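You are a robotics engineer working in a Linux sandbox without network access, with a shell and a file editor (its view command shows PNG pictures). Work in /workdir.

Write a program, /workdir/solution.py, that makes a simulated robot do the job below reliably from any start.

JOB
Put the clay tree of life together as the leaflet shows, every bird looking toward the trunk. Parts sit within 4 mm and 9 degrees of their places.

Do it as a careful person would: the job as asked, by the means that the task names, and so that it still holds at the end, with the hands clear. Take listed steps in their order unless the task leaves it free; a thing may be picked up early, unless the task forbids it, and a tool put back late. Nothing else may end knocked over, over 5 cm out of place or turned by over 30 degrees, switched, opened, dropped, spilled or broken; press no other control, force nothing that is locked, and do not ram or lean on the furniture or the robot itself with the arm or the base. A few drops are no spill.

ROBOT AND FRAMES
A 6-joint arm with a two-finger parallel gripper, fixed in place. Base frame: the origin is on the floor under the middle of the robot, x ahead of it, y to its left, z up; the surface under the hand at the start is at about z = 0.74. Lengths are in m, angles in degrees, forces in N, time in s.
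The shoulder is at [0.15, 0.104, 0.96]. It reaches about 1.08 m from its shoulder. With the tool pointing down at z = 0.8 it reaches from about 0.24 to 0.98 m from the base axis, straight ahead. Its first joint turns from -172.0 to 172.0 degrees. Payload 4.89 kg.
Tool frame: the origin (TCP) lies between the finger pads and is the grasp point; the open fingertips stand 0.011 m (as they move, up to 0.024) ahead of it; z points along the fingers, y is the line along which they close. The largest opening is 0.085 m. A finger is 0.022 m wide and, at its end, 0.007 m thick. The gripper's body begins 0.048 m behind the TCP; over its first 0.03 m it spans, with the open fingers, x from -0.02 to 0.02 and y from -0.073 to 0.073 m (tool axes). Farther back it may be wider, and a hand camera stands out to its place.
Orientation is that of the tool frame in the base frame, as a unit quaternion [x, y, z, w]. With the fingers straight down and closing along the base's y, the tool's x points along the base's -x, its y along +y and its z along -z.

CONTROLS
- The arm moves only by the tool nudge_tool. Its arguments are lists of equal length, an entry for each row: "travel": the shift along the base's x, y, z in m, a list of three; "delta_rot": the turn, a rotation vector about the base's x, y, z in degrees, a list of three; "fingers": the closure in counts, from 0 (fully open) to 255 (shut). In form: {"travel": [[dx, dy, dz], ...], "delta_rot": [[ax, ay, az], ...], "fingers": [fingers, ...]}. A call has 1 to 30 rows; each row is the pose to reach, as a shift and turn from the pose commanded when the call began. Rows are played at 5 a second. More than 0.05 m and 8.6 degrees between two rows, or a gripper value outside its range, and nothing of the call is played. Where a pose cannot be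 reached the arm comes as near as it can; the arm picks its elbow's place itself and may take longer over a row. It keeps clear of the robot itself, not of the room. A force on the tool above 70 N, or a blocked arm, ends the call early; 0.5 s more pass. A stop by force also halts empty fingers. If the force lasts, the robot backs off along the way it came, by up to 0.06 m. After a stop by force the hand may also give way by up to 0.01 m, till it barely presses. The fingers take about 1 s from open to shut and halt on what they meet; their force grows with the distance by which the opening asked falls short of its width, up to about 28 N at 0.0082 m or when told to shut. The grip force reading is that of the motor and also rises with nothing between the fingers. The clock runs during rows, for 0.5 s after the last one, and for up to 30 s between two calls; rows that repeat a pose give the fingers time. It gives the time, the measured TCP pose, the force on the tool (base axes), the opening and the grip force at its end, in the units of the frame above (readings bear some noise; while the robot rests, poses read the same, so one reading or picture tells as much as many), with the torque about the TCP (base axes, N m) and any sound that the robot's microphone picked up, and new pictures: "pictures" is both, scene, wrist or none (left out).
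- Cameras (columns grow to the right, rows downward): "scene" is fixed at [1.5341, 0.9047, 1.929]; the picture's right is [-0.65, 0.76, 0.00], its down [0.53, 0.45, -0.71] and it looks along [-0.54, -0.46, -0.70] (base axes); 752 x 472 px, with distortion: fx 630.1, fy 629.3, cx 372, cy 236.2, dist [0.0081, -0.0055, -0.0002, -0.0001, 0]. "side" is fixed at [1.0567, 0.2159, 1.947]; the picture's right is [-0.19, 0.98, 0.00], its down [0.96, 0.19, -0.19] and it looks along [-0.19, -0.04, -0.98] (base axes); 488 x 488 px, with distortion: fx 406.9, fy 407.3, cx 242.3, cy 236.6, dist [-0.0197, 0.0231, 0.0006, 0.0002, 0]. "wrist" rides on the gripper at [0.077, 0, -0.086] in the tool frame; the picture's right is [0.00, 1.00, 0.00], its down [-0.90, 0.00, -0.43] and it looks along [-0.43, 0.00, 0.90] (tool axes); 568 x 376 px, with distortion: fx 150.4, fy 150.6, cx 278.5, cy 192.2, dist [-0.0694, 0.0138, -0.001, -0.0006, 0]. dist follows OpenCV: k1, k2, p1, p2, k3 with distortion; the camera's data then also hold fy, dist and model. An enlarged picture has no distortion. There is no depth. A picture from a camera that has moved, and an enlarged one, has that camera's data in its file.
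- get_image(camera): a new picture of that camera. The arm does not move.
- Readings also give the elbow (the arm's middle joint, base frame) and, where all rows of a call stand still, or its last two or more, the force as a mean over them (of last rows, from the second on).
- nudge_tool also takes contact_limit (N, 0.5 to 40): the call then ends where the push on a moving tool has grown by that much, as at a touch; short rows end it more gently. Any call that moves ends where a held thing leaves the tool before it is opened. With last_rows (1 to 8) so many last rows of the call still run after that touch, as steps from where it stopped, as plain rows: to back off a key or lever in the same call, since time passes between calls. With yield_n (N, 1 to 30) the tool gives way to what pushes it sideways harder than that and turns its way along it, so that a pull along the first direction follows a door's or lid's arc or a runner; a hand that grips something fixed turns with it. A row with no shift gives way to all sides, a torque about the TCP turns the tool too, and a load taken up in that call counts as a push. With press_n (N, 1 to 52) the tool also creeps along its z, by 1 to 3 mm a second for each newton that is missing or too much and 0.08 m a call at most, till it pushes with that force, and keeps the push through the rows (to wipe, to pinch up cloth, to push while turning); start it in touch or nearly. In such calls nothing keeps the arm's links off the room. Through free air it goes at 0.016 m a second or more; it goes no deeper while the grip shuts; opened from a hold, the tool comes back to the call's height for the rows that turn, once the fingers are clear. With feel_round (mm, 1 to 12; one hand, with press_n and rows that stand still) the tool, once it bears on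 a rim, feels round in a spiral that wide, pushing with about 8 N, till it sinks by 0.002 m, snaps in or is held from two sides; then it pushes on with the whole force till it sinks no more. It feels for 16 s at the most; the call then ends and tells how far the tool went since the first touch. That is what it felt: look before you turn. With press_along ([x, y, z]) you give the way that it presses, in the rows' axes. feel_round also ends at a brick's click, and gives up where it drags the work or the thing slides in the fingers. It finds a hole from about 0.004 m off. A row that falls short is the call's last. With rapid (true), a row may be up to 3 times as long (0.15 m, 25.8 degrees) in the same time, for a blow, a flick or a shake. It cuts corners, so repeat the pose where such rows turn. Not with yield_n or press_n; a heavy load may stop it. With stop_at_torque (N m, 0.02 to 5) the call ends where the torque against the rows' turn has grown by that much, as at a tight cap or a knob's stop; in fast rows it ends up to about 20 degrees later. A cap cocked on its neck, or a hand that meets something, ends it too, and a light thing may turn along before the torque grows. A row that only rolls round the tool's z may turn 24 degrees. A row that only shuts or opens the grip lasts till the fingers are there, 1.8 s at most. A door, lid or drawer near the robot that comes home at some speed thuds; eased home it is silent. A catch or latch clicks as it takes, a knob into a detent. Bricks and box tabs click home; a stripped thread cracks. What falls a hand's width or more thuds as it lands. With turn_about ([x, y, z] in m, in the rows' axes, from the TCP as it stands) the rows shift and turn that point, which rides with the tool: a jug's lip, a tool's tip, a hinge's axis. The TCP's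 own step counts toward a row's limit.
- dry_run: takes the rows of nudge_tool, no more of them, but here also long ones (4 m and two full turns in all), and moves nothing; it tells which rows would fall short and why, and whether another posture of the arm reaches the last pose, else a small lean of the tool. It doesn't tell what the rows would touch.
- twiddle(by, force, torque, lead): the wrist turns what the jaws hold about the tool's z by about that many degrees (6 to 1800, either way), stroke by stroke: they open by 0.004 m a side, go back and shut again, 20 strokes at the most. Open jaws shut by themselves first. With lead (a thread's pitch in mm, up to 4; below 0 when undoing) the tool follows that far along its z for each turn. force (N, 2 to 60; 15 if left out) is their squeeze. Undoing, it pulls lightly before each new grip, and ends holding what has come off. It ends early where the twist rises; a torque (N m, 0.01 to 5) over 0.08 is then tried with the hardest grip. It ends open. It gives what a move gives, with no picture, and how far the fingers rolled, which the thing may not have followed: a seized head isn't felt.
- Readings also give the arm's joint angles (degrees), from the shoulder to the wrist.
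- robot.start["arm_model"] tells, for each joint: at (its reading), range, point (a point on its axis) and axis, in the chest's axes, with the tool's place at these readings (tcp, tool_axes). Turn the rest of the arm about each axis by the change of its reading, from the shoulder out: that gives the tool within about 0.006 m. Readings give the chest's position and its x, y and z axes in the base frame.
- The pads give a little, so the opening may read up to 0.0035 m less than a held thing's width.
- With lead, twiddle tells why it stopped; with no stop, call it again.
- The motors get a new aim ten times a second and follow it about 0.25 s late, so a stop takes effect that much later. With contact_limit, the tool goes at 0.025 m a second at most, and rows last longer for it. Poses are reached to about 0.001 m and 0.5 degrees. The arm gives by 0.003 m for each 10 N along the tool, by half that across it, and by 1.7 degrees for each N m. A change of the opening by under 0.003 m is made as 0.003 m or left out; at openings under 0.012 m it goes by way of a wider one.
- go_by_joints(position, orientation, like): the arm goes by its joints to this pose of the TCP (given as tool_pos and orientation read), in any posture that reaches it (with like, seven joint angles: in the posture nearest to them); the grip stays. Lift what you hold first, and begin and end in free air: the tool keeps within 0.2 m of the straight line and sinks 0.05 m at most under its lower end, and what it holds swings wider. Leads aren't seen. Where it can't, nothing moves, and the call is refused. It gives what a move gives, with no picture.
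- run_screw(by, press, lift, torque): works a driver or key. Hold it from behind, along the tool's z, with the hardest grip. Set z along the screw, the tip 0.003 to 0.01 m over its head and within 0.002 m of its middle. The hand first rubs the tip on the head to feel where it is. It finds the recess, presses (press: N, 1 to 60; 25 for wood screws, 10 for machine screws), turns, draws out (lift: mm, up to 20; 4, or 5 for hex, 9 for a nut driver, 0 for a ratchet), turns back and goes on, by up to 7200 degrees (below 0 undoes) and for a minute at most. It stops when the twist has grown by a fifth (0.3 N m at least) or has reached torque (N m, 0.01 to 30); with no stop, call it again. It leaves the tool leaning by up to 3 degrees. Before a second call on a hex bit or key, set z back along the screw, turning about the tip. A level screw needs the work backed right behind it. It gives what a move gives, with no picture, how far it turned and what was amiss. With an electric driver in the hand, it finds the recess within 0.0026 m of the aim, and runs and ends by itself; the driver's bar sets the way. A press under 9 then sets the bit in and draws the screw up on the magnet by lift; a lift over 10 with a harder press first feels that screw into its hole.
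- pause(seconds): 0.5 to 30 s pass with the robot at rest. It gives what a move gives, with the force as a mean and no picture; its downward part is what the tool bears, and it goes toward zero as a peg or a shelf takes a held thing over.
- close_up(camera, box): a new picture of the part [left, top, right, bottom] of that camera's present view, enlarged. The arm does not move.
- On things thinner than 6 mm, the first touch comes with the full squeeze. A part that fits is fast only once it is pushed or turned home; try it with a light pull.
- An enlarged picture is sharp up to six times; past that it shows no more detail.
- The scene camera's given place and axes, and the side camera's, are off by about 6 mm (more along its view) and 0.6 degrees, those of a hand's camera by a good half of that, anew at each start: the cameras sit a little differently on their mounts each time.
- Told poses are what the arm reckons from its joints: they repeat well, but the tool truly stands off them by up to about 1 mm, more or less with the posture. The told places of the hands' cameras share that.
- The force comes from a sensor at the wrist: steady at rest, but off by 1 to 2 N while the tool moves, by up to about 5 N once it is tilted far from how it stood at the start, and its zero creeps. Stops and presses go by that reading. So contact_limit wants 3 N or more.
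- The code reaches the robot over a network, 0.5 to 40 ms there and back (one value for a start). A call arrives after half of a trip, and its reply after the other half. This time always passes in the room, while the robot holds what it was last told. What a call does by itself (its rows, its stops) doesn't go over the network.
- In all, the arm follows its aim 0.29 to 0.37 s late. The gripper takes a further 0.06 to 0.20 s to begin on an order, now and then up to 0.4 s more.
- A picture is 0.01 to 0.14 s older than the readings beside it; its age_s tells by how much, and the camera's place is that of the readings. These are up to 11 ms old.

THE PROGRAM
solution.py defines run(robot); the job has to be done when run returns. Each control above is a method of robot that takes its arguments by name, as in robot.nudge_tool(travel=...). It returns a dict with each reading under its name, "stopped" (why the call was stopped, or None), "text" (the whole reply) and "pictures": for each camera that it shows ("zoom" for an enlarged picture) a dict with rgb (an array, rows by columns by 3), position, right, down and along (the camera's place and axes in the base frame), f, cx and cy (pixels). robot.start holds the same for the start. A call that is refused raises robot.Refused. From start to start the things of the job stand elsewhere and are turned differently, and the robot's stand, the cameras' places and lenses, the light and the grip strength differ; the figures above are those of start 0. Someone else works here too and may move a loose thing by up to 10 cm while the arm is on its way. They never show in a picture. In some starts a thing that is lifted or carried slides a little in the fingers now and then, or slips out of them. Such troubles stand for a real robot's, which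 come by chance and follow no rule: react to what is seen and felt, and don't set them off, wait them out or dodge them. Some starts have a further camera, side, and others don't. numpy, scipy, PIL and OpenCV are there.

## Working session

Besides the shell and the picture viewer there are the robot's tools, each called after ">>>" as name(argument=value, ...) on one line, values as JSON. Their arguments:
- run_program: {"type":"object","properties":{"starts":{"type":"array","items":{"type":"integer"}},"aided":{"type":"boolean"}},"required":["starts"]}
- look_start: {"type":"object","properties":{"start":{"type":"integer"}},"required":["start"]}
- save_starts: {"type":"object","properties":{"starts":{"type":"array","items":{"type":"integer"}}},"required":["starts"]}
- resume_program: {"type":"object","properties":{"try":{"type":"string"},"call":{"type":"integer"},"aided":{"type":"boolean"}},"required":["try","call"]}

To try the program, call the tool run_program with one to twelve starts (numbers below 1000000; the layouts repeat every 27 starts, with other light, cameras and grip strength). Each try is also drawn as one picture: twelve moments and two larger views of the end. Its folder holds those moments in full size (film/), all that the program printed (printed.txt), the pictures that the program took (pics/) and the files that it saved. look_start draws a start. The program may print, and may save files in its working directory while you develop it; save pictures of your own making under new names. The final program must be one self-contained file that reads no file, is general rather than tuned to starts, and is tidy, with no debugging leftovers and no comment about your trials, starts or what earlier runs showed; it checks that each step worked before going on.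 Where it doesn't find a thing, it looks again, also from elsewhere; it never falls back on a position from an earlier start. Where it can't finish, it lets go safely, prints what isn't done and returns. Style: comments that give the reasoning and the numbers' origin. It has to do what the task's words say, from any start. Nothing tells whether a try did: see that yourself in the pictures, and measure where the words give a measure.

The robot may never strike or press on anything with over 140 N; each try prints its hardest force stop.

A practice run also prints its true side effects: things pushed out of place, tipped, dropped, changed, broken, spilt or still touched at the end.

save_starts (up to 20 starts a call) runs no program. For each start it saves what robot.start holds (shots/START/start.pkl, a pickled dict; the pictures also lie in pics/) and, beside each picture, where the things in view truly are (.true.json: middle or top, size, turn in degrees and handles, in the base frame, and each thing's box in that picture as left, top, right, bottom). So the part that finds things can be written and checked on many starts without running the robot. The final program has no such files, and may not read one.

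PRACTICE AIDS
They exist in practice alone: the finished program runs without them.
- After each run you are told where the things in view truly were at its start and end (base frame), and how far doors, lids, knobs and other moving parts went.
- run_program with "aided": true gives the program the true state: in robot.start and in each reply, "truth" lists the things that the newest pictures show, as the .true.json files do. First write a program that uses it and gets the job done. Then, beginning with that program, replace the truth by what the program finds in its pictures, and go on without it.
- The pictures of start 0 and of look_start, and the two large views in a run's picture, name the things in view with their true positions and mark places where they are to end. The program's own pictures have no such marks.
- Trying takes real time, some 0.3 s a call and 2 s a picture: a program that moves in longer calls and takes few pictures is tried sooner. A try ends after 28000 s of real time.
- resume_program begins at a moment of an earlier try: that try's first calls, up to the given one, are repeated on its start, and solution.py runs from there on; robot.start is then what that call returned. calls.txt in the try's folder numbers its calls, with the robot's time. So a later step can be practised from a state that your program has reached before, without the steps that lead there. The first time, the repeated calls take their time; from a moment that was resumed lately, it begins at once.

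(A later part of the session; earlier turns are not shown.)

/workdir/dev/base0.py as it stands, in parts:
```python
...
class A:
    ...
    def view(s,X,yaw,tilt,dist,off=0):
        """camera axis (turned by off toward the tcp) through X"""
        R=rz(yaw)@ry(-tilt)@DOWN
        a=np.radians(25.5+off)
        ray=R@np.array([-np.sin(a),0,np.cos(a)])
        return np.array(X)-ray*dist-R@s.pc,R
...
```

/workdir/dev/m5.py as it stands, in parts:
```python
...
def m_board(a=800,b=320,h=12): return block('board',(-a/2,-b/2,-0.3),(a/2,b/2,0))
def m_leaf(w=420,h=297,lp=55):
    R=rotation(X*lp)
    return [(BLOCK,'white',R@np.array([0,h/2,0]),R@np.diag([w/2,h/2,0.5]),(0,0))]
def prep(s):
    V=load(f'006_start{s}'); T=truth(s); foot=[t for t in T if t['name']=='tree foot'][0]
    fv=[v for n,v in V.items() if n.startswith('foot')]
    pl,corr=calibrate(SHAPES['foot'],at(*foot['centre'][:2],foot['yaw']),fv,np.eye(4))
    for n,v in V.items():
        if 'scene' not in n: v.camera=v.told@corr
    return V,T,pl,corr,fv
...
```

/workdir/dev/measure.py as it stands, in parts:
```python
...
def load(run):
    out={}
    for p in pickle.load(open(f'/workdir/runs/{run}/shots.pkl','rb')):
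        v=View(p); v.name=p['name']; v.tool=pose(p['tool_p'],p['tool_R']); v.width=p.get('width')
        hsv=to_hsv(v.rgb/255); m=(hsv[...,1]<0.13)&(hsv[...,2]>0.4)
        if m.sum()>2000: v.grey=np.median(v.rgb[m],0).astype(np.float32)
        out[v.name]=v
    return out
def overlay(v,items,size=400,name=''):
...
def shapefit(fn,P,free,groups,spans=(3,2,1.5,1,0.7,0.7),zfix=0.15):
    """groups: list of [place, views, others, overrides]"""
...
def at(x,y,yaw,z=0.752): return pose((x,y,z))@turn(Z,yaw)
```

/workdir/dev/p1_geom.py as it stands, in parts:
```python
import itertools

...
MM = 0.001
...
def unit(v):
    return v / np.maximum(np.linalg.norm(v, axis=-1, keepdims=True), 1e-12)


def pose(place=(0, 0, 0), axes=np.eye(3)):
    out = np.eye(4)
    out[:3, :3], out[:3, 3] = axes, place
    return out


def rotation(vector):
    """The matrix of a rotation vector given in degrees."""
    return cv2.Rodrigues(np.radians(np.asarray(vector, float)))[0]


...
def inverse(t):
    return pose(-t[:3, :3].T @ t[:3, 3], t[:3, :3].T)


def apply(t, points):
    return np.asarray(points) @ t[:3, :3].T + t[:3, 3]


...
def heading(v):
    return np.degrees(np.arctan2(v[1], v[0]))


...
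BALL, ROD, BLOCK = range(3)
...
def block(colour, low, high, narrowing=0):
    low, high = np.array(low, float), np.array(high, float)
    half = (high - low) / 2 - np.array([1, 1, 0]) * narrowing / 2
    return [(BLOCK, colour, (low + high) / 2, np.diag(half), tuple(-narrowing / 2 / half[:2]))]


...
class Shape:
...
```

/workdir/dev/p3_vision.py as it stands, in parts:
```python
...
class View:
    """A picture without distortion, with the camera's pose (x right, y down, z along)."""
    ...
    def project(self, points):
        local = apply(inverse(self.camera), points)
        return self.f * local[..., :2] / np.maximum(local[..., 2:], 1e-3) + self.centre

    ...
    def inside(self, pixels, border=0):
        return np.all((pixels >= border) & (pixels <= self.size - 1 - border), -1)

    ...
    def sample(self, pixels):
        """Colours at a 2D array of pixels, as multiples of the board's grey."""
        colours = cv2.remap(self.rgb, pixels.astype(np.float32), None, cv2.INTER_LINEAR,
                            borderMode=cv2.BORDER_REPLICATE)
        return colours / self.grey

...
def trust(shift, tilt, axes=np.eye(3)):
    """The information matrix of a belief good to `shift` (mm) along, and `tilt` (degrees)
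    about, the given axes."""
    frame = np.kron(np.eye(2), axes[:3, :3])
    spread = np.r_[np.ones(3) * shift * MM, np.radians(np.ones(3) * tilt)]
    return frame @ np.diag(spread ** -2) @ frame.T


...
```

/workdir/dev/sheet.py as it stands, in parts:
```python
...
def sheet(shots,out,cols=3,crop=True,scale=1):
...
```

View /tmp/m.png

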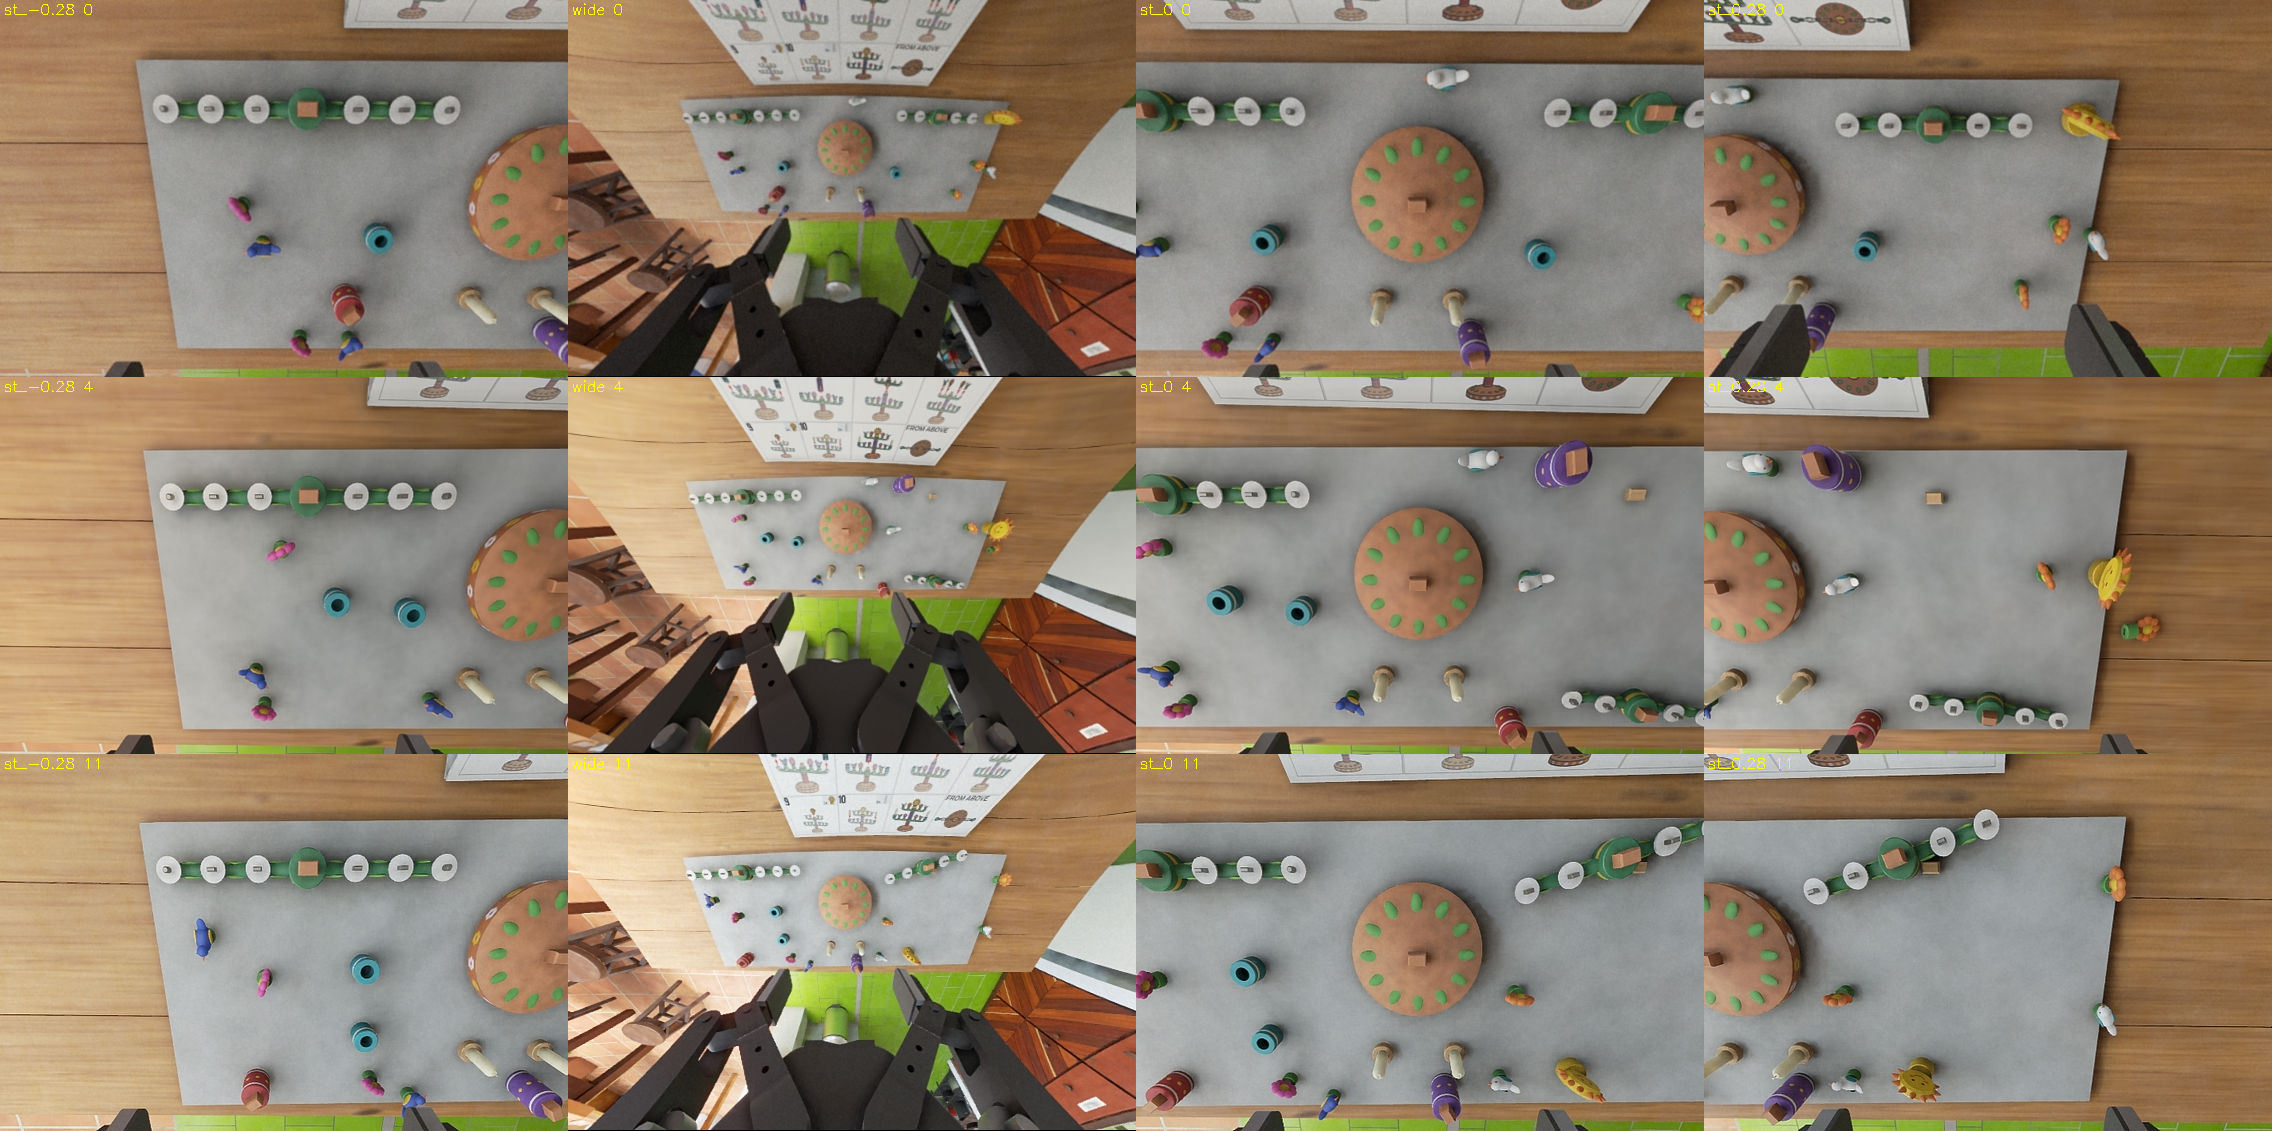

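```bash
cd /workdir/dev; export OMP_NUM_THREADS=1 OPENBLAS_NUM_THREADS=1; cat > m6.py <<'E'
from m5 import *
GB=[];GL=[];L=[];D={}
for s in (0,2,3,4,8,9,10,11,12,13):
    V,T,pl,corr,fv=prep(s); D[s]=(pl,corr)
    yaw=[t for t in T if t['name']=='long bough'][0]['yaw']
    st=[V[k] for k in('st_-0.28','st_0','st_0.28')]
    base=at(*pl[:2,3],yaw)
    b=fit(Shape(m_board(b=340)),base@pose((0,-0.03,0)),st,spans=(40,30,20,20,10),info=trust((50,50,0.2),(0.05,0.05,5))).place
    GB.append([b,st,[],{}])
P=shapefit(m_board,{'b':340},['a','b'],GB[:3],(15,15,15,10,10,10,8,8,8,5,4,3,3,2,2))
for g,s in zip(GB,D):
    f=fit(Shape(m_board(**P)),g[0],g[1],spans=(20,10,5,3,2),info=trust((50,50,0.2),(0.05,0.05,5)))
    print(s,round(f.agreement,2),np.round(f.place[:3,3],3),round(heading(f.place[:3,0]),1),np.round((inverse(f.place)@D[s][0])[:3,3],4)); D[s]+=(f.place,)
pickle.dump(D,open('boards.pkl','wb'))
sheet([overlay(v,[(Shape(m_board(**P)),GB[0][0])],600) for v in GB[0][1]],'/tmp/m.png',3,crop=False)
E
python m6.py
```

```text
m_board agree 0.31 a=795.60 b=329.71
    [765.7 249.3 751.4] 89.8
    [667.5 254.  752.2] 90.1
    [674.9 232.4 751.5] 88.3
0 0.86 [0.766 0.249 0.751] 89.8 [0.022  0.0397 0.0007]
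2 0.88 [0.667 0.254 0.752] 90.1 [0.0219 0.0397 0.0003]
3 0.61 [0.675 0.232 0.751] 88.3 [-0.0053  0.024   0.0003]
4 0.87 [0.668 0.204 0.752] 91.0 [ 0.0233  0.04   -0.0001]
8 0.89 [0.781 0.159 0.752] 90.9 [0.0224 0.0397 0.0001]
9 0.84 [0.674 0.26  0.752] 91.3 [-0.0217  0.0401 -0.0002]
10 0.76 [0.719 0.101 0.752] 90.1 [0.0231 0.0406 0.0005]
11 0.68 [0.547 0.479 0.752] 136.2 [-0.0225  0.04   -0.    ]
12 0.87 [0.776 0.244 0.752] 89.7 [0.022  0.0394 0.0003]
13 0.72 [0.667 0.247 0.752] 90.1 [-0.0222  0.0395  0.0003]
```

```bash
cd /workdir/dev; export OMP_NUM_THREADS=1 OPENBLAS_NUM_THREADS=1; sed -i "s/m_board(b=340)/m_board(a=840,b=330)/; s/{'b':340}/{'a':840,'b':330}/; s/(15,15,15,10,10,10,8,8,8,5,4,3,3,2,2)/(8,5,4,3,3,2,2)/" m6.py; python m6.py
```

```text
m_board agree 0.32 a=839.23 b=330.18
    [766.1 271.2 751.6] 89.8
    [667.8 275.8 752.1] 90.1
    [674.9 210.7 751.5] 88.3
0 0.9 [0.766 0.271 0.752] 89.8 [0.0001 0.04   0.0004]
2 0.97 [0.668 0.276 0.752] 90.1 [0.     0.04   0.0001]
3 0.71 [0.675 0.211 0.751] 88.3 [0.0165 0.0246 0.0002]
4 0.94 [0.668 0.227 0.753] 91.0 [ 0.0009  0.0402 -0.0004]
8 0.92 [0.781 0.182 0.752] 90.9 [0.0002 0.0399 0.0001]
9 0.9 [0.674 0.238 0.752] 91.3 [ 0.0004  0.0401 -0.0002]
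10 0.89 [0.719 0.124 0.753] 90.0 [ 0.0003  0.0403 -0.0005]
11 0.81 [0.563 0.464 0.752] 136.2 [-0.0003  0.0401 -0.0001]
12 0.94 [0.776 0.265 0.752] 89.7 [0.0002 0.0396 0.0005]
13 0.83 [0.667 0.225 0.752] 90.1 [0.     0.0396 0.0001]
```

```bash
cd /workdir/dev; export OMP_NUM_THREADS=1 OPENBLAS_NUM_THREADS=1; cat > m7.py <<'E'
from m5 import *
D=pickle.load(open('boards.pkl','rb'))
L=[]
for s in (0,4,11,13):
    V=load(f'006_start{s}'); pl,corr,b=D[s]
    for n,v in V.items():
        if 'scene' not in n: v.camera=v.told@corr
    S=pickle.load(open(f'/workdir/shots/{s}/start.pkl','rb'))
    sc=[View(p) for k,p in S['pictures'].items() if k!='wrist']
    for v in [V['wide']]+sc[:1]+[V['leaf_scene']]:
        im=v.rgb.copy()
        R=rotation(X*55)
        for w,h in ((420,297),):
            c=np.array([[-w/2,0,0],[w/2,0,0],[w/2,h,0],[-w/2,h,0]])@R.T*MM
            p=v.project(apply(b@pose((0,0.21,-0.012)),c))
            cv2.polylines(im,[np.int32(p)],True,(255,0,0),1)
        p=v.project(apply(b,[[-.42,-.165,0],[.42,-.165,0],[.42,.165,0],[-.42,.165,0]])); cv2.polylines(im,[np.int32(p)],True,(255,0,255),1)
        L.append(dict(rgb=im,name=str(s)))
sheet(L,'/tmp/m.png',3,crop=False)
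E
python m7.py
```

```text
(no output)
```

View /tmp/m.png

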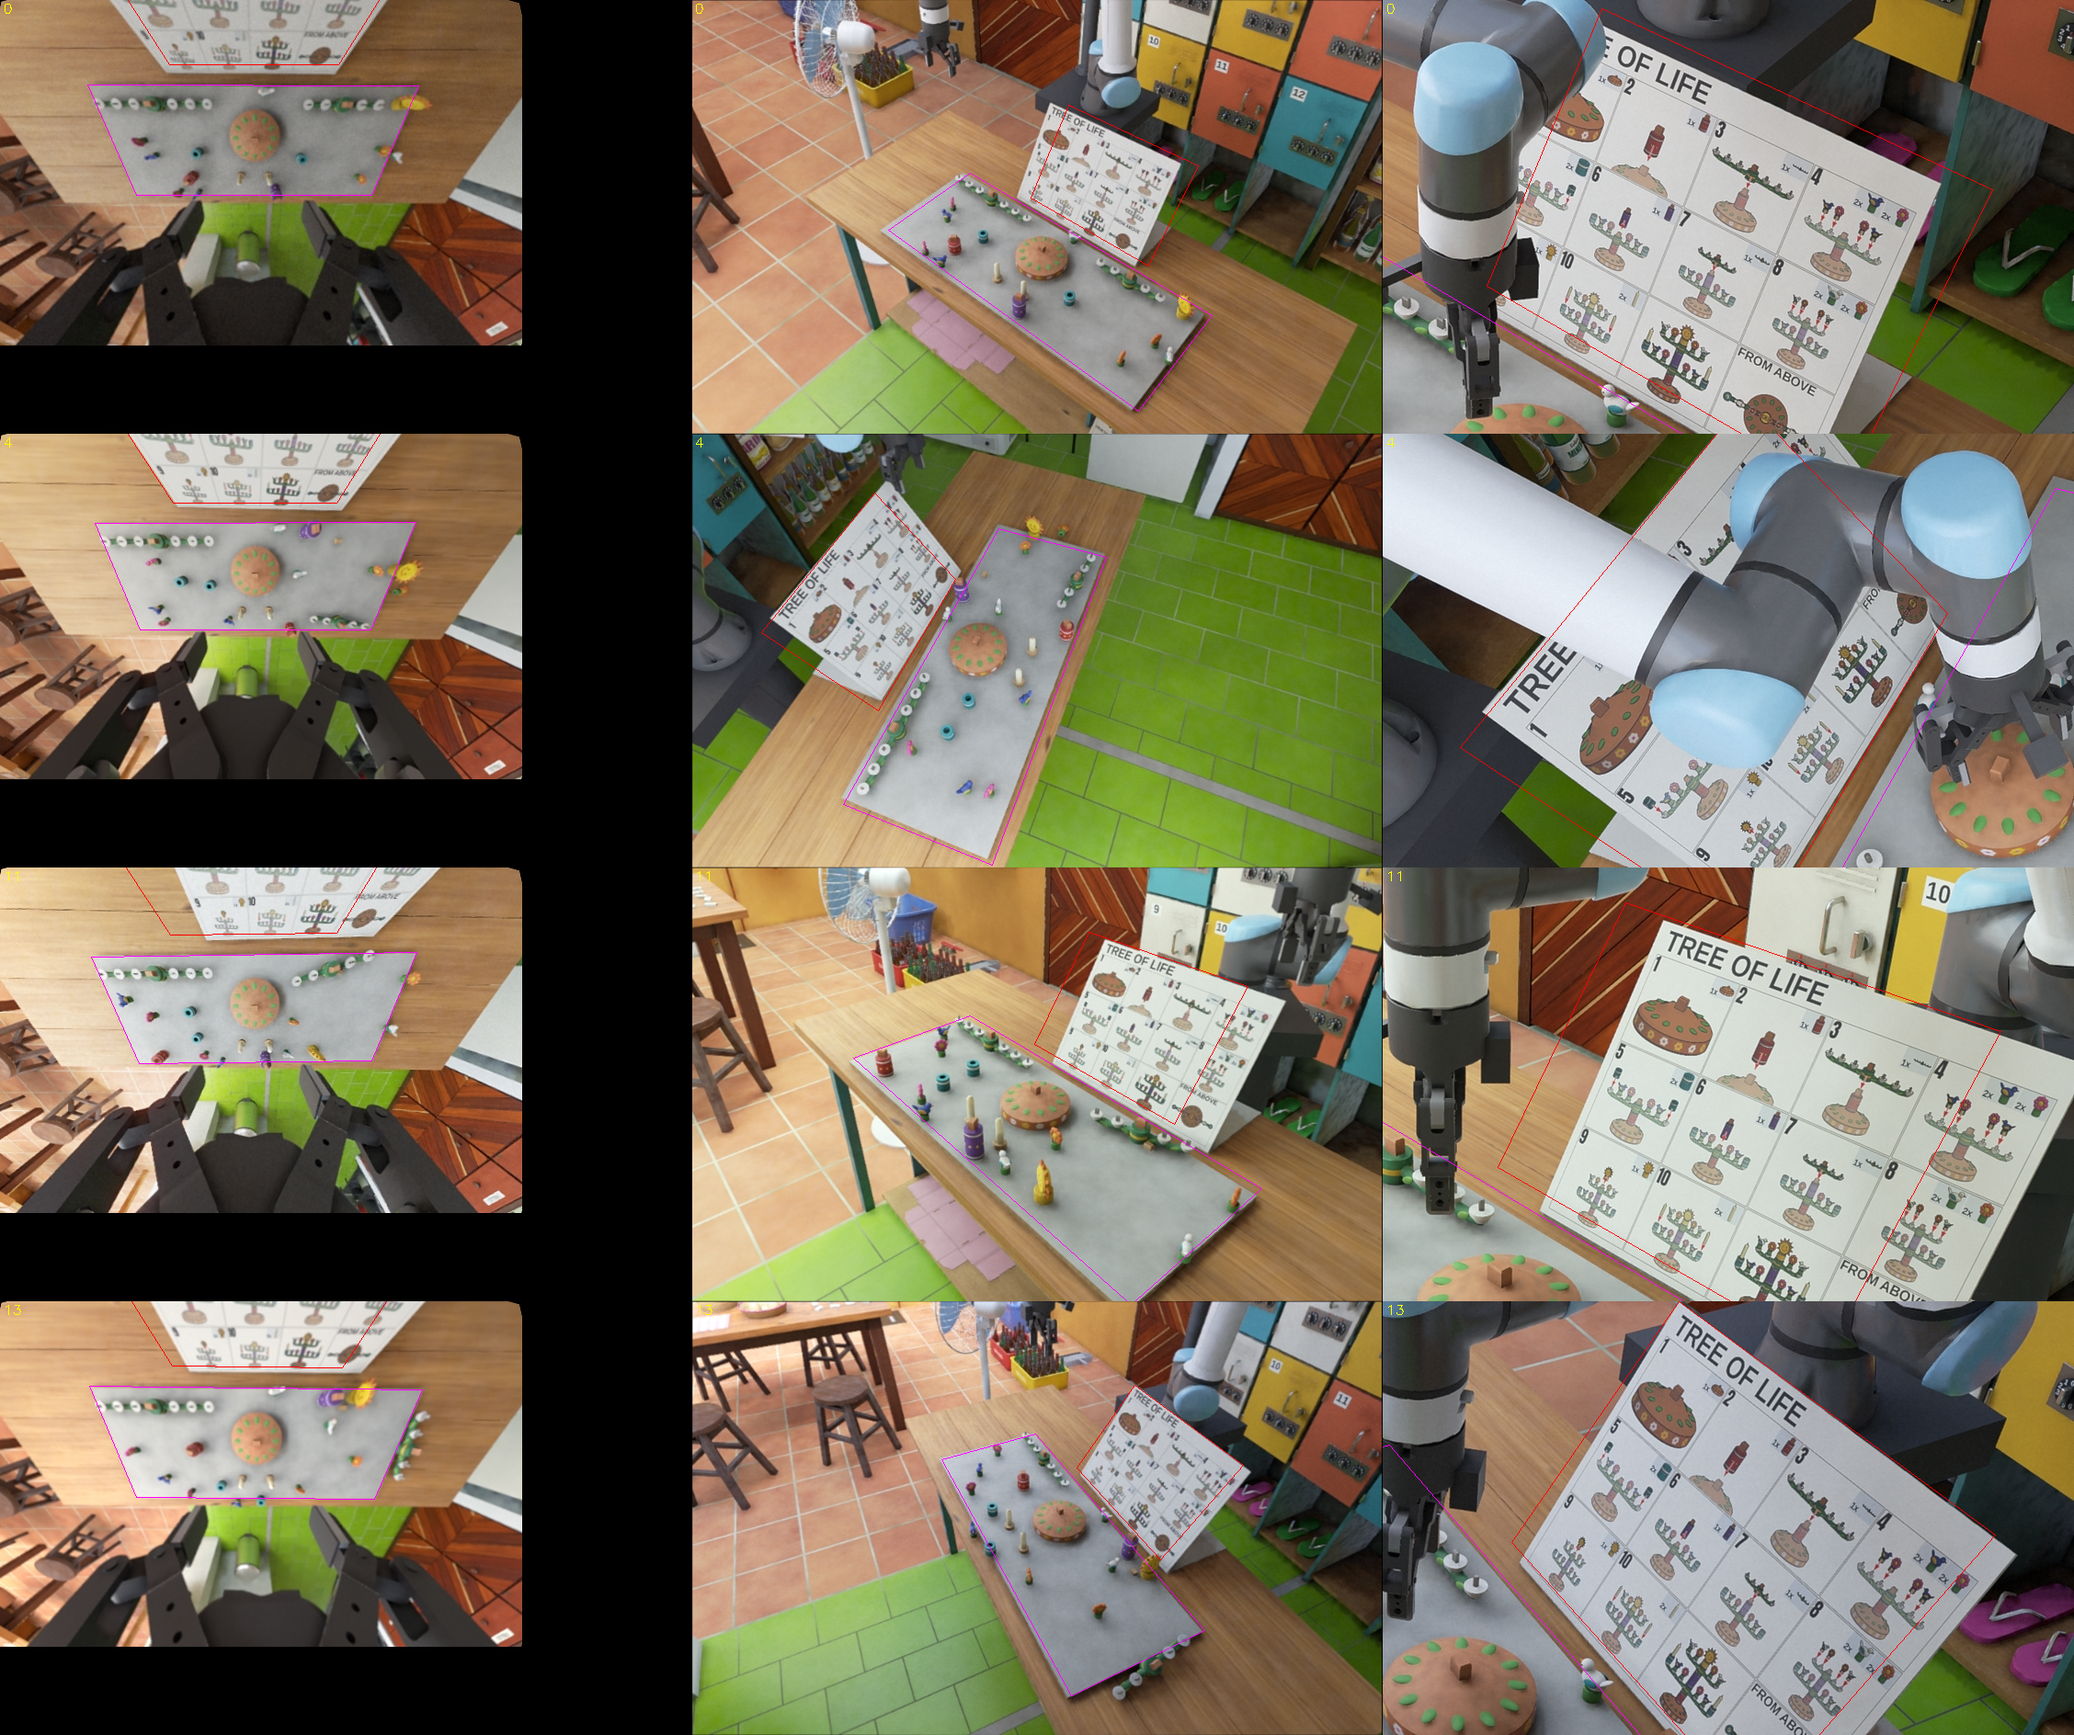

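```bash
cd /workdir/dev; export OMP_NUM_THREADS=1 OPENBLAS_NUM_THREADS=1; cat > m7.py <<'E'
from m5 import *
from scipy.optimize import least_squares
D=pickle.load(open('boards.pkl','rb'))
L=[]
G=[]
for s in D:
    V=load(f'006_start{s}'); pl,corr,b=D[s]
    for n,v in V.items():
        if 'scene' not in n: v.camera=v.told@corr
    S=pickle.load(open(f'/workdir/shots/{s}/start.pkl','rb'))
    sc=[View(p) for k,p in S['pictures'].items() if k!='wrist']
    for v in sc:
        pts=np.random.uniform([-.38,-.14,0],[.38,.14,0],(500,3)); p=v.project(apply(b,pts)); p=p[v.inside(p)]
        v.grey=np.ones(3,np.float32); v.grey=np.median(v.sample(p[None])[0],0).astype(np.float32)
        # correct the fixed camera by the board
        f=fit(Shape(m_board(840,330)),b,[v],spans=(30,20,10,5),info=trust(15,0.6))
        v.camera=b@inverse(f.place)@v.told
    st=[V[k] for k in('st_-0.28','st_0','st_0.28','wide')]
    best=None
    for dx in (-0.08,-0.04,0,0.04,0.08):
        f=fit(Shape(m_leaf()),b@pose((dx,0.195,-0.012)),st+sc,spans=(25,15,10,5),info=trust((50,50,0.3),(0.05,0.05,5)))
        if best is None or f.agreement>best.agreement: best=f
    rel=inverse(b)@best.place
    print(s,round(best.agreement,2),np.round(rel[:3,3],3),round(heading(rel[:3,0]),1),'abs',np.round(best.place[:3,3],3),round(heading(best.place[:3,0]),1))
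    G.append([best.place,st+sc,[],{},0.74])
P=shapefit(m_leaf,{},['w','h','lp'],G[:5],(12,10,8,8,6,5,4,4,3),0.5)
for g in G[:4]:
    for v in g[1][3:5]: L.append(overlay(v,[(Shape(m_leaf(**P)),g[0])],500))
sheet(L,'/tmp/m.png',4,crop=False)
E
python m7.py
```

```text
0 0.74 [-0.01   0.193 -0.011] -0.0 abs [0.573 0.262 0.74 ] 89.8
2 0.78 [ 0.003  0.196 -0.012] 1.4 abs [0.472 0.278 0.74 ] 91.5
3 0.59 [ 0.021  0.2   -0.012] 1.5 abs [0.476 0.237 0.74 ] 89.8
4 0.79 [ 0.013  0.199 -0.012] -1.2 abs [0.469 0.236 0.741] 89.8
8 0.78 [ 0.008  0.207 -0.011] 0.2 abs [0.574 0.186 0.741] 91.1
9 0.66 [-0.027  0.196 -0.011] -1.9 abs [0.479 0.207 0.741] 89.4
10 0.69 [ 0.     0.19  -0.012] -0.3 abs [0.529 0.123 0.741] 89.8
11 0.63 [ 0.089  0.201 -0.011] 0.9 abs [0.36  0.38  0.741] 137.1
12 0.74 [ 0.001  0.193 -0.011] 0.2 abs [0.583 0.267 0.741] 90.0
13 0.61 [ 0.042  0.201 -0.012] -0.5 abs [0.465 0.267 0.74 ] 89.6
m_leaf agree 0.35 w=421.06 h=302.07 lp=60.05
    [573.3 262.8 743.2] 89.7
    [472.8 281.6 743.5] 91.4
    [476.  237.7 743.8] 90.4
    [469.6 236.  744. ] 89.7
    [574.4 185.7 743.7] 91.2
```

View /tmp/m.png

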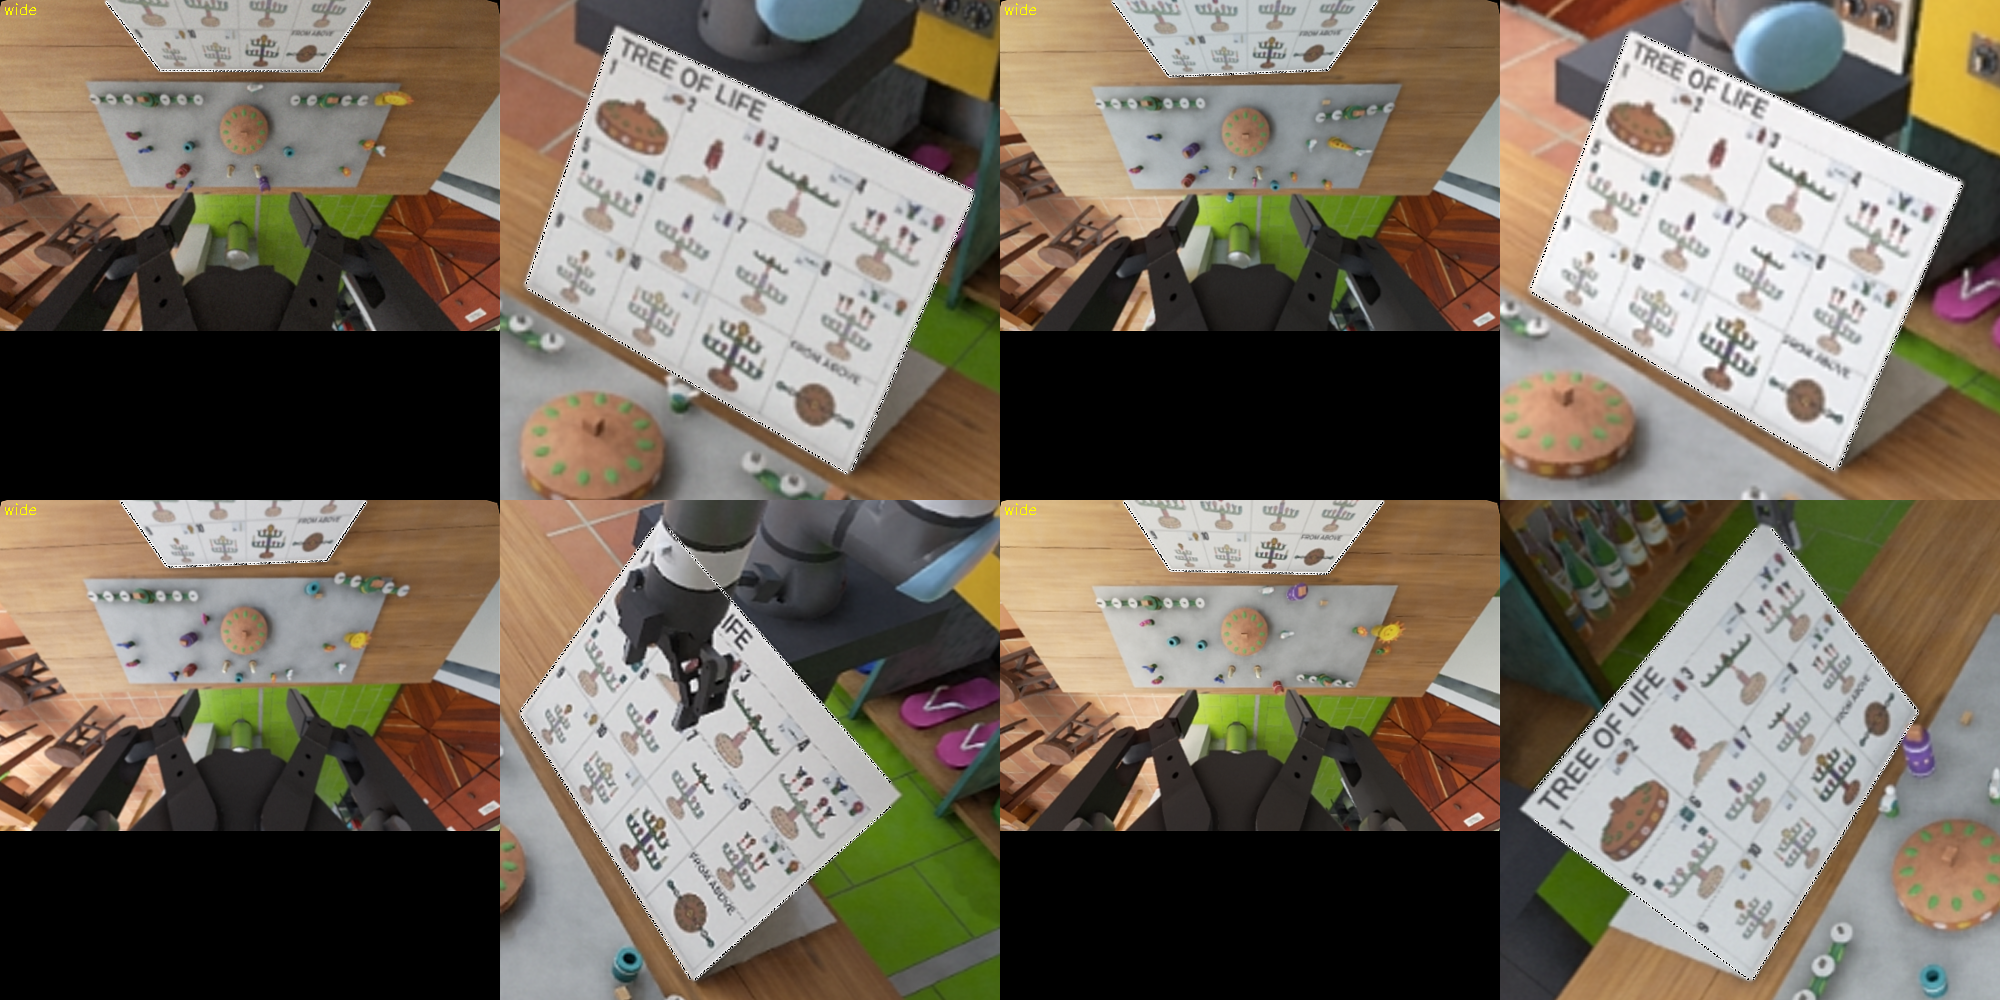

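```bash
cd /workdir/dev; export OMP_NUM_THREADS=1 OPENBLAS_NUM_THREADS=1; cat > p4_body.py <<'E'


# ---------------------------------------------------------------------------
# The robot's own body
# ---------------------------------------------------------------------------

DOWN = np.diag([-1.0, 1, -1])  # fingers down, the camera on the robot's side
PAD_WIDTH, PAD_LENGTH = 22 * MM, 37.5 * MM
# Widths (mm) that the fingers reach at some closures (counts).
CLOSURES, WIDTHS = (255, 215, 170, 130, 100, 0), (0, 13.1, 28.5, 41.7, 52.0, 85.1)


def knuckle(opening):
    """Where (y, z in mm) a finger hangs on its 57.5 mm link, which swings as the hand shuts."""
    y = opening / MM / 2 + 7.5
    return np.array([y, np.sqrt(57.5 ** 2 - (y - 13.2) ** 2) - 77.5])


def tip_length(opening):
    """How far the fingertips stand ahead of the TCP."""
    return (knuckle(opening)[1] + 44.5) * MM


def bar(start, end, width, thickness):
    """A link of the hand between two (y, z) points."""
    start, end = np.r_[0, start], np.r_[0, end]
    along = unit(end - start)
    axes = np.c_[X * width, np.cross(along, X) * thickness, end - start + along * thickness * 0.8] / 2
    return [(BLOCK, 'black', (start + end) / 2, axes, (0, 0))]


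@functools.lru_cache(None)
def hand_shape(millimetres):
    """The gripper at an opening, in the tool frame. The two pads come first."""
    joint = knuckle(millimetres * MM)
    swung = np.arctan2(37, 44) - np.arctan2(joint[0] - 13.2, joint[1] + 77.5)
    pivot = np.array([30.6, -83.5])
    crank = pivot + 31.8 * np.array([np.cos(swung - 0.13), np.sin(swung - 0.13)])
    heel = joint + (18, -6.5)
    links = [(joint + (-3.7, 10), joint + (-3.7, 41.5), 22, 7.5), (joint + (3, 2), joint + (2, 20), 15, 10),
             (joint, heel, 27, 13), (heel, joint + (4, 14), 15, 10), ((13.2, -77.5), joint, 39, 11),
             (crank, heel, 27, 13), (pivot, crank, 27, 12)]
    solids = [solid for start, end, width, thickness in links for side in ((1, 1), (-1, 1))
              for solid in bar(np.multiply(start, side), np.multiply(end, side), width, thickness)]
    solids += block('black', (-30, -38, -100), (30, 38, -64)) + block('black', (-38, -38, -150), (38, 38, -85))
    solids += block('black', (-60, -17, -112), (-37, 17, -73))
    solids += [(BLOCK, 'black', np.array([83.0, 0, -99]), rotation(Y * -25.5) * 15, (0, 0))]
    solids += [(BLOCK, 'black', np.array([58.0, 0, -117]), rotation(Y * 55) * (7, 7, 33), (0, 0))]
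    return Shape(solids)


def hand_shapes(view):
    """What of the robot may hide things in a view."""
    return [] if view.hand is None else [(hand_shape(round(view.opening / MM)), view.hand)]


class Posture:
    """The arm's joint angles and links for a tool pose, with the elbow up. The lengths
    are those of robot.start['arm_model']: 0.425 and 0.392 m for the long links, then
    0.134 m sideways, 0.1 m on, and 0.242 m along the tool."""

    def __init__(self, tool, shoulder):
        z = tool[:3, 2]
        wrist = tool[:3, 3] - 0.242 * z - shoulder
        pan = np.arctan2(wrist[1], wrist[0]) - np.arcsin(0.134 / max(np.hypot(*wrist[:2]), 0.135))
        ahead, side = np.array([np.cos(pan), np.sin(pan), 0]), np.array([-np.sin(pan), np.cos(pan), 0])
        on = unit(np.cross(z, side))
        end = wrist - 0.134 * side - 0.1 * on
        bend = np.arccos(np.clip((end @ end - 0.425 ** 2 - 0.392 ** 2) / (2 * 0.425 * 0.392), -1, 1))
        lift = np.arctan2(end @ ahead, end[2]) - np.arctan2(0.392 * np.sin(bend), 0.425 + 0.392 * np.cos(bend))
        elbow = 0.425 * (ahead * np.sin(lift) + Z * np.cos(lift))
        self.pan, self.bend = np.degrees([pan, bend])
        self.roll = np.degrees(np.arctan2(tool[:3, 1] @ on, -tool[:3, 0] @ on))
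        # Away from the stretched elbow, the folded elbow, the wrist's singular line and the last joint's stop.
        self.valid = 20 < self.bend < 145 and abs(z @ side) < 0.92 and abs(self.roll) < 170 and abs(self.pan) < 160
        links = [(0.138 * side, elbow + 0.138 * side), (elbow + 0.02 * side, elbow + 0.15 * side),
                 (elbow + 0.007 * side, end + 0.007 * side), (end - 0.02 * side, end + 0.134 * side),
                 (wrist - 0.125 * on, wrist), (wrist - 0.025 * z, wrist + 0.09 * z)]
        self.links = np.array(links) + shoulder
        self.radii = np.array([0.055, 0.06, 0.042, 0.044, 0.044, 0.042])
E
sed -i 's/^import itertools/import functools\nimport itertools/' p1_geom.py
cat > /tmp/a.py <<'E'
import sys; sys.path.insert(0,'/workdir/dev')
from m5 import *
exec(src('p4_body.py'))
V=load('005_start1')
print([(n,round(v.width,4)) for n,v in V.items() if n.startswith('grip')])
L=[]
def wire(v,sh,pl):
    im=v.rgb.copy()
    c=np.array(list(itertools.product((-1,1),repeat=3)))
    for m,a in zip(sh.middle,sh.axes):
        w=apply(pl,c@a.T+m); 
        if apply(inverse(v.camera),w)[:,2].min()<0.01: continue
        p=v.project(w)
        for i in range(8):
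            for j in range(i):
                if abs(c[i]-c[j]).sum()==2: cv2.line(im,tuple(np.int32(p[i])),tuple(np.int32(p[j])),(255,255,0),1,cv2.LINE_AA)
    return im
for n,v in V.items():
    if n.startswith('grip'):
        L.append(dict(rgb=wire(v,hand_shape(round(v.width/MM)),v.tool),name=n))
sheet(L,'/tmp/m.png',4,crop=False)
E
python /tmp/a.py
```

```text
[('gripA_0', 0.0851), ('gripW_0', 0.0851), ('gripA_100', 0.0525), ('gripW_100', 0.0525), ('gripA_170', 0.0285), ('gripW_170', 0.0285), ('gripA_215', 0.0131), ('gripW_215', 0.0131), ('gripA_255', 0.0), ('gripW_255', 0.0), ('gripB', 0.0282), ('gripC', 0.0282)]
```

View /tmp/m.png

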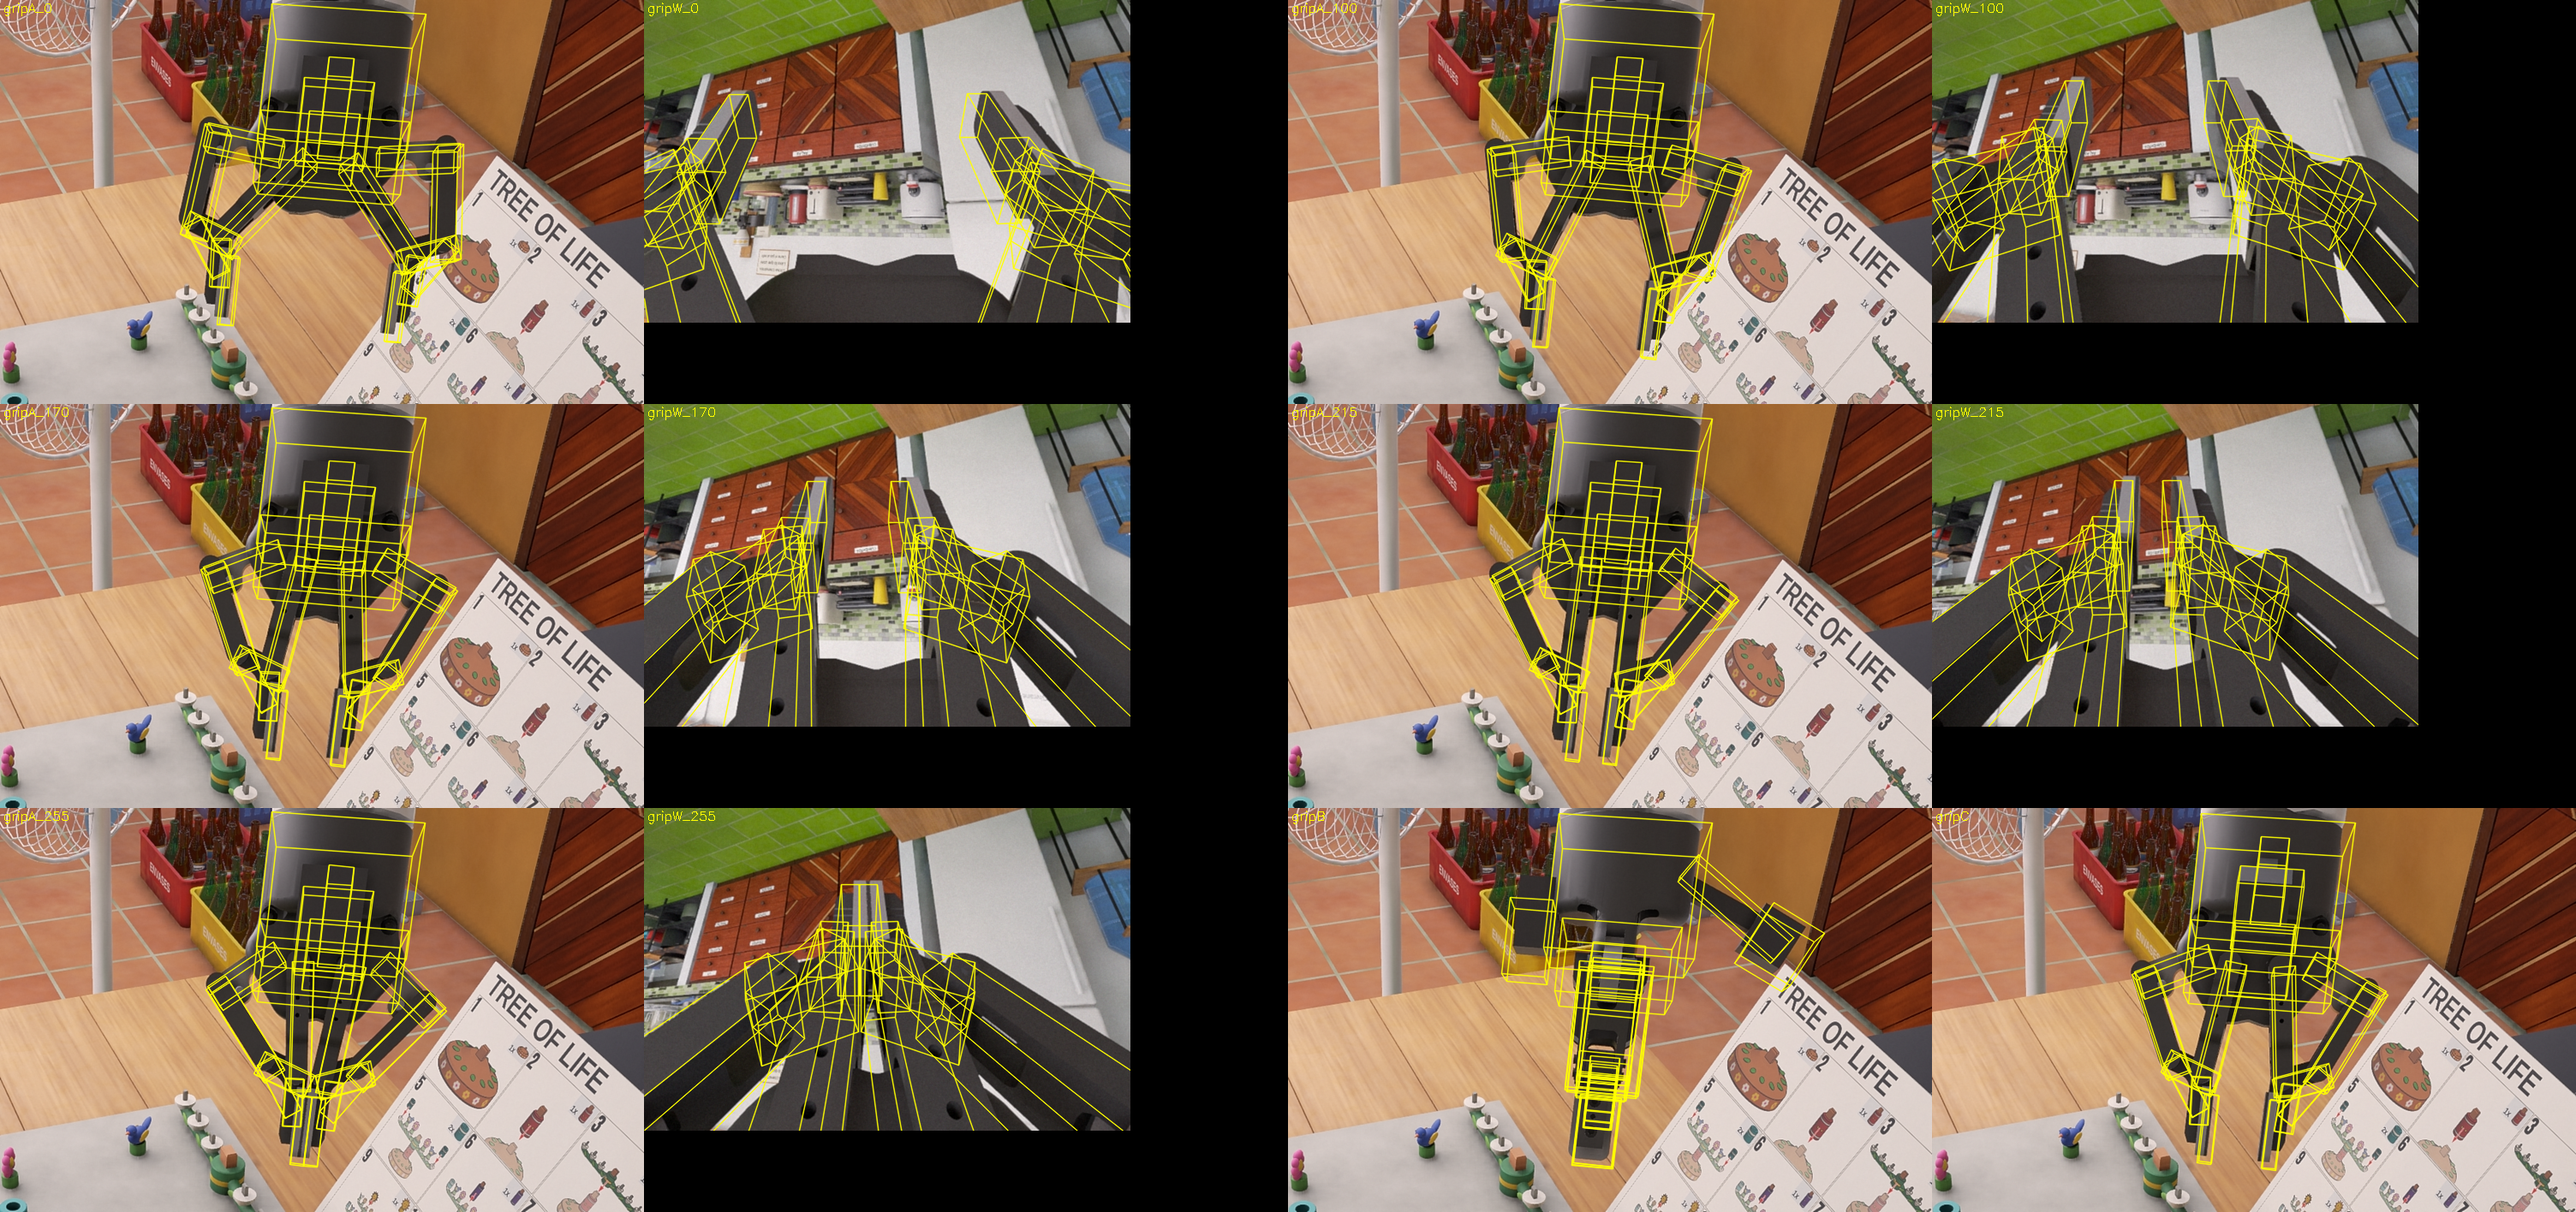

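```bash
cd /workdir/dev; export OMP_NUM_THREADS=1 OPENBLAS_NUM_THREADS=1; cat > /tmp/b.py <<'E'
import sys; sys.path.insert(0,'/workdir/dev')
from m5 import *
exec(src('p4_body.py'))
V=load('005_start1')
# rectify onto the tool's planes, 4 px/mm
L=[]
for n,ax,off in (('gripA_170',1,0),('gripB',0,0)):
    v=V[n]
    a=np.arange(-110,110,0.25); z=np.arange(-160,35,0.25)
    A,Zz=np.meshgrid(a,z); P=np.zeros(A.shape+(3,)); P[...,ax]=A; P[...,2]=Zz
    im=cv2.remap(v.rgb,v.project(apply(v.tool,P*MM)).astype(np.float32),None,cv2.INTER_CUBIC)
    im=(255*(im/255.)**0.55).astype(np.uint8)
    print(n,np.round(unit(apply(inverse(v.tool),v.eye)),2))
    for k in range(-100,101,10): cv2.line(im,((k+110)*4,0),((k+110)*4,8 if k%50 else 780),(255,255,0),1)
    for k in range(-160,31,10): cv2.line(im,(0,(k+160)*4),(8 if k%50 else 880,(k+160)*4),(255,255,0),1)
    L.append(dict(rgb=im,name=n))
sheet(L,'/tmp/m.png',2,crop=False)
E
python /tmp/b.py
```

```text
gripA_170 [-1. -0.  0.]
gripB [-0.    1.    0.01]
```

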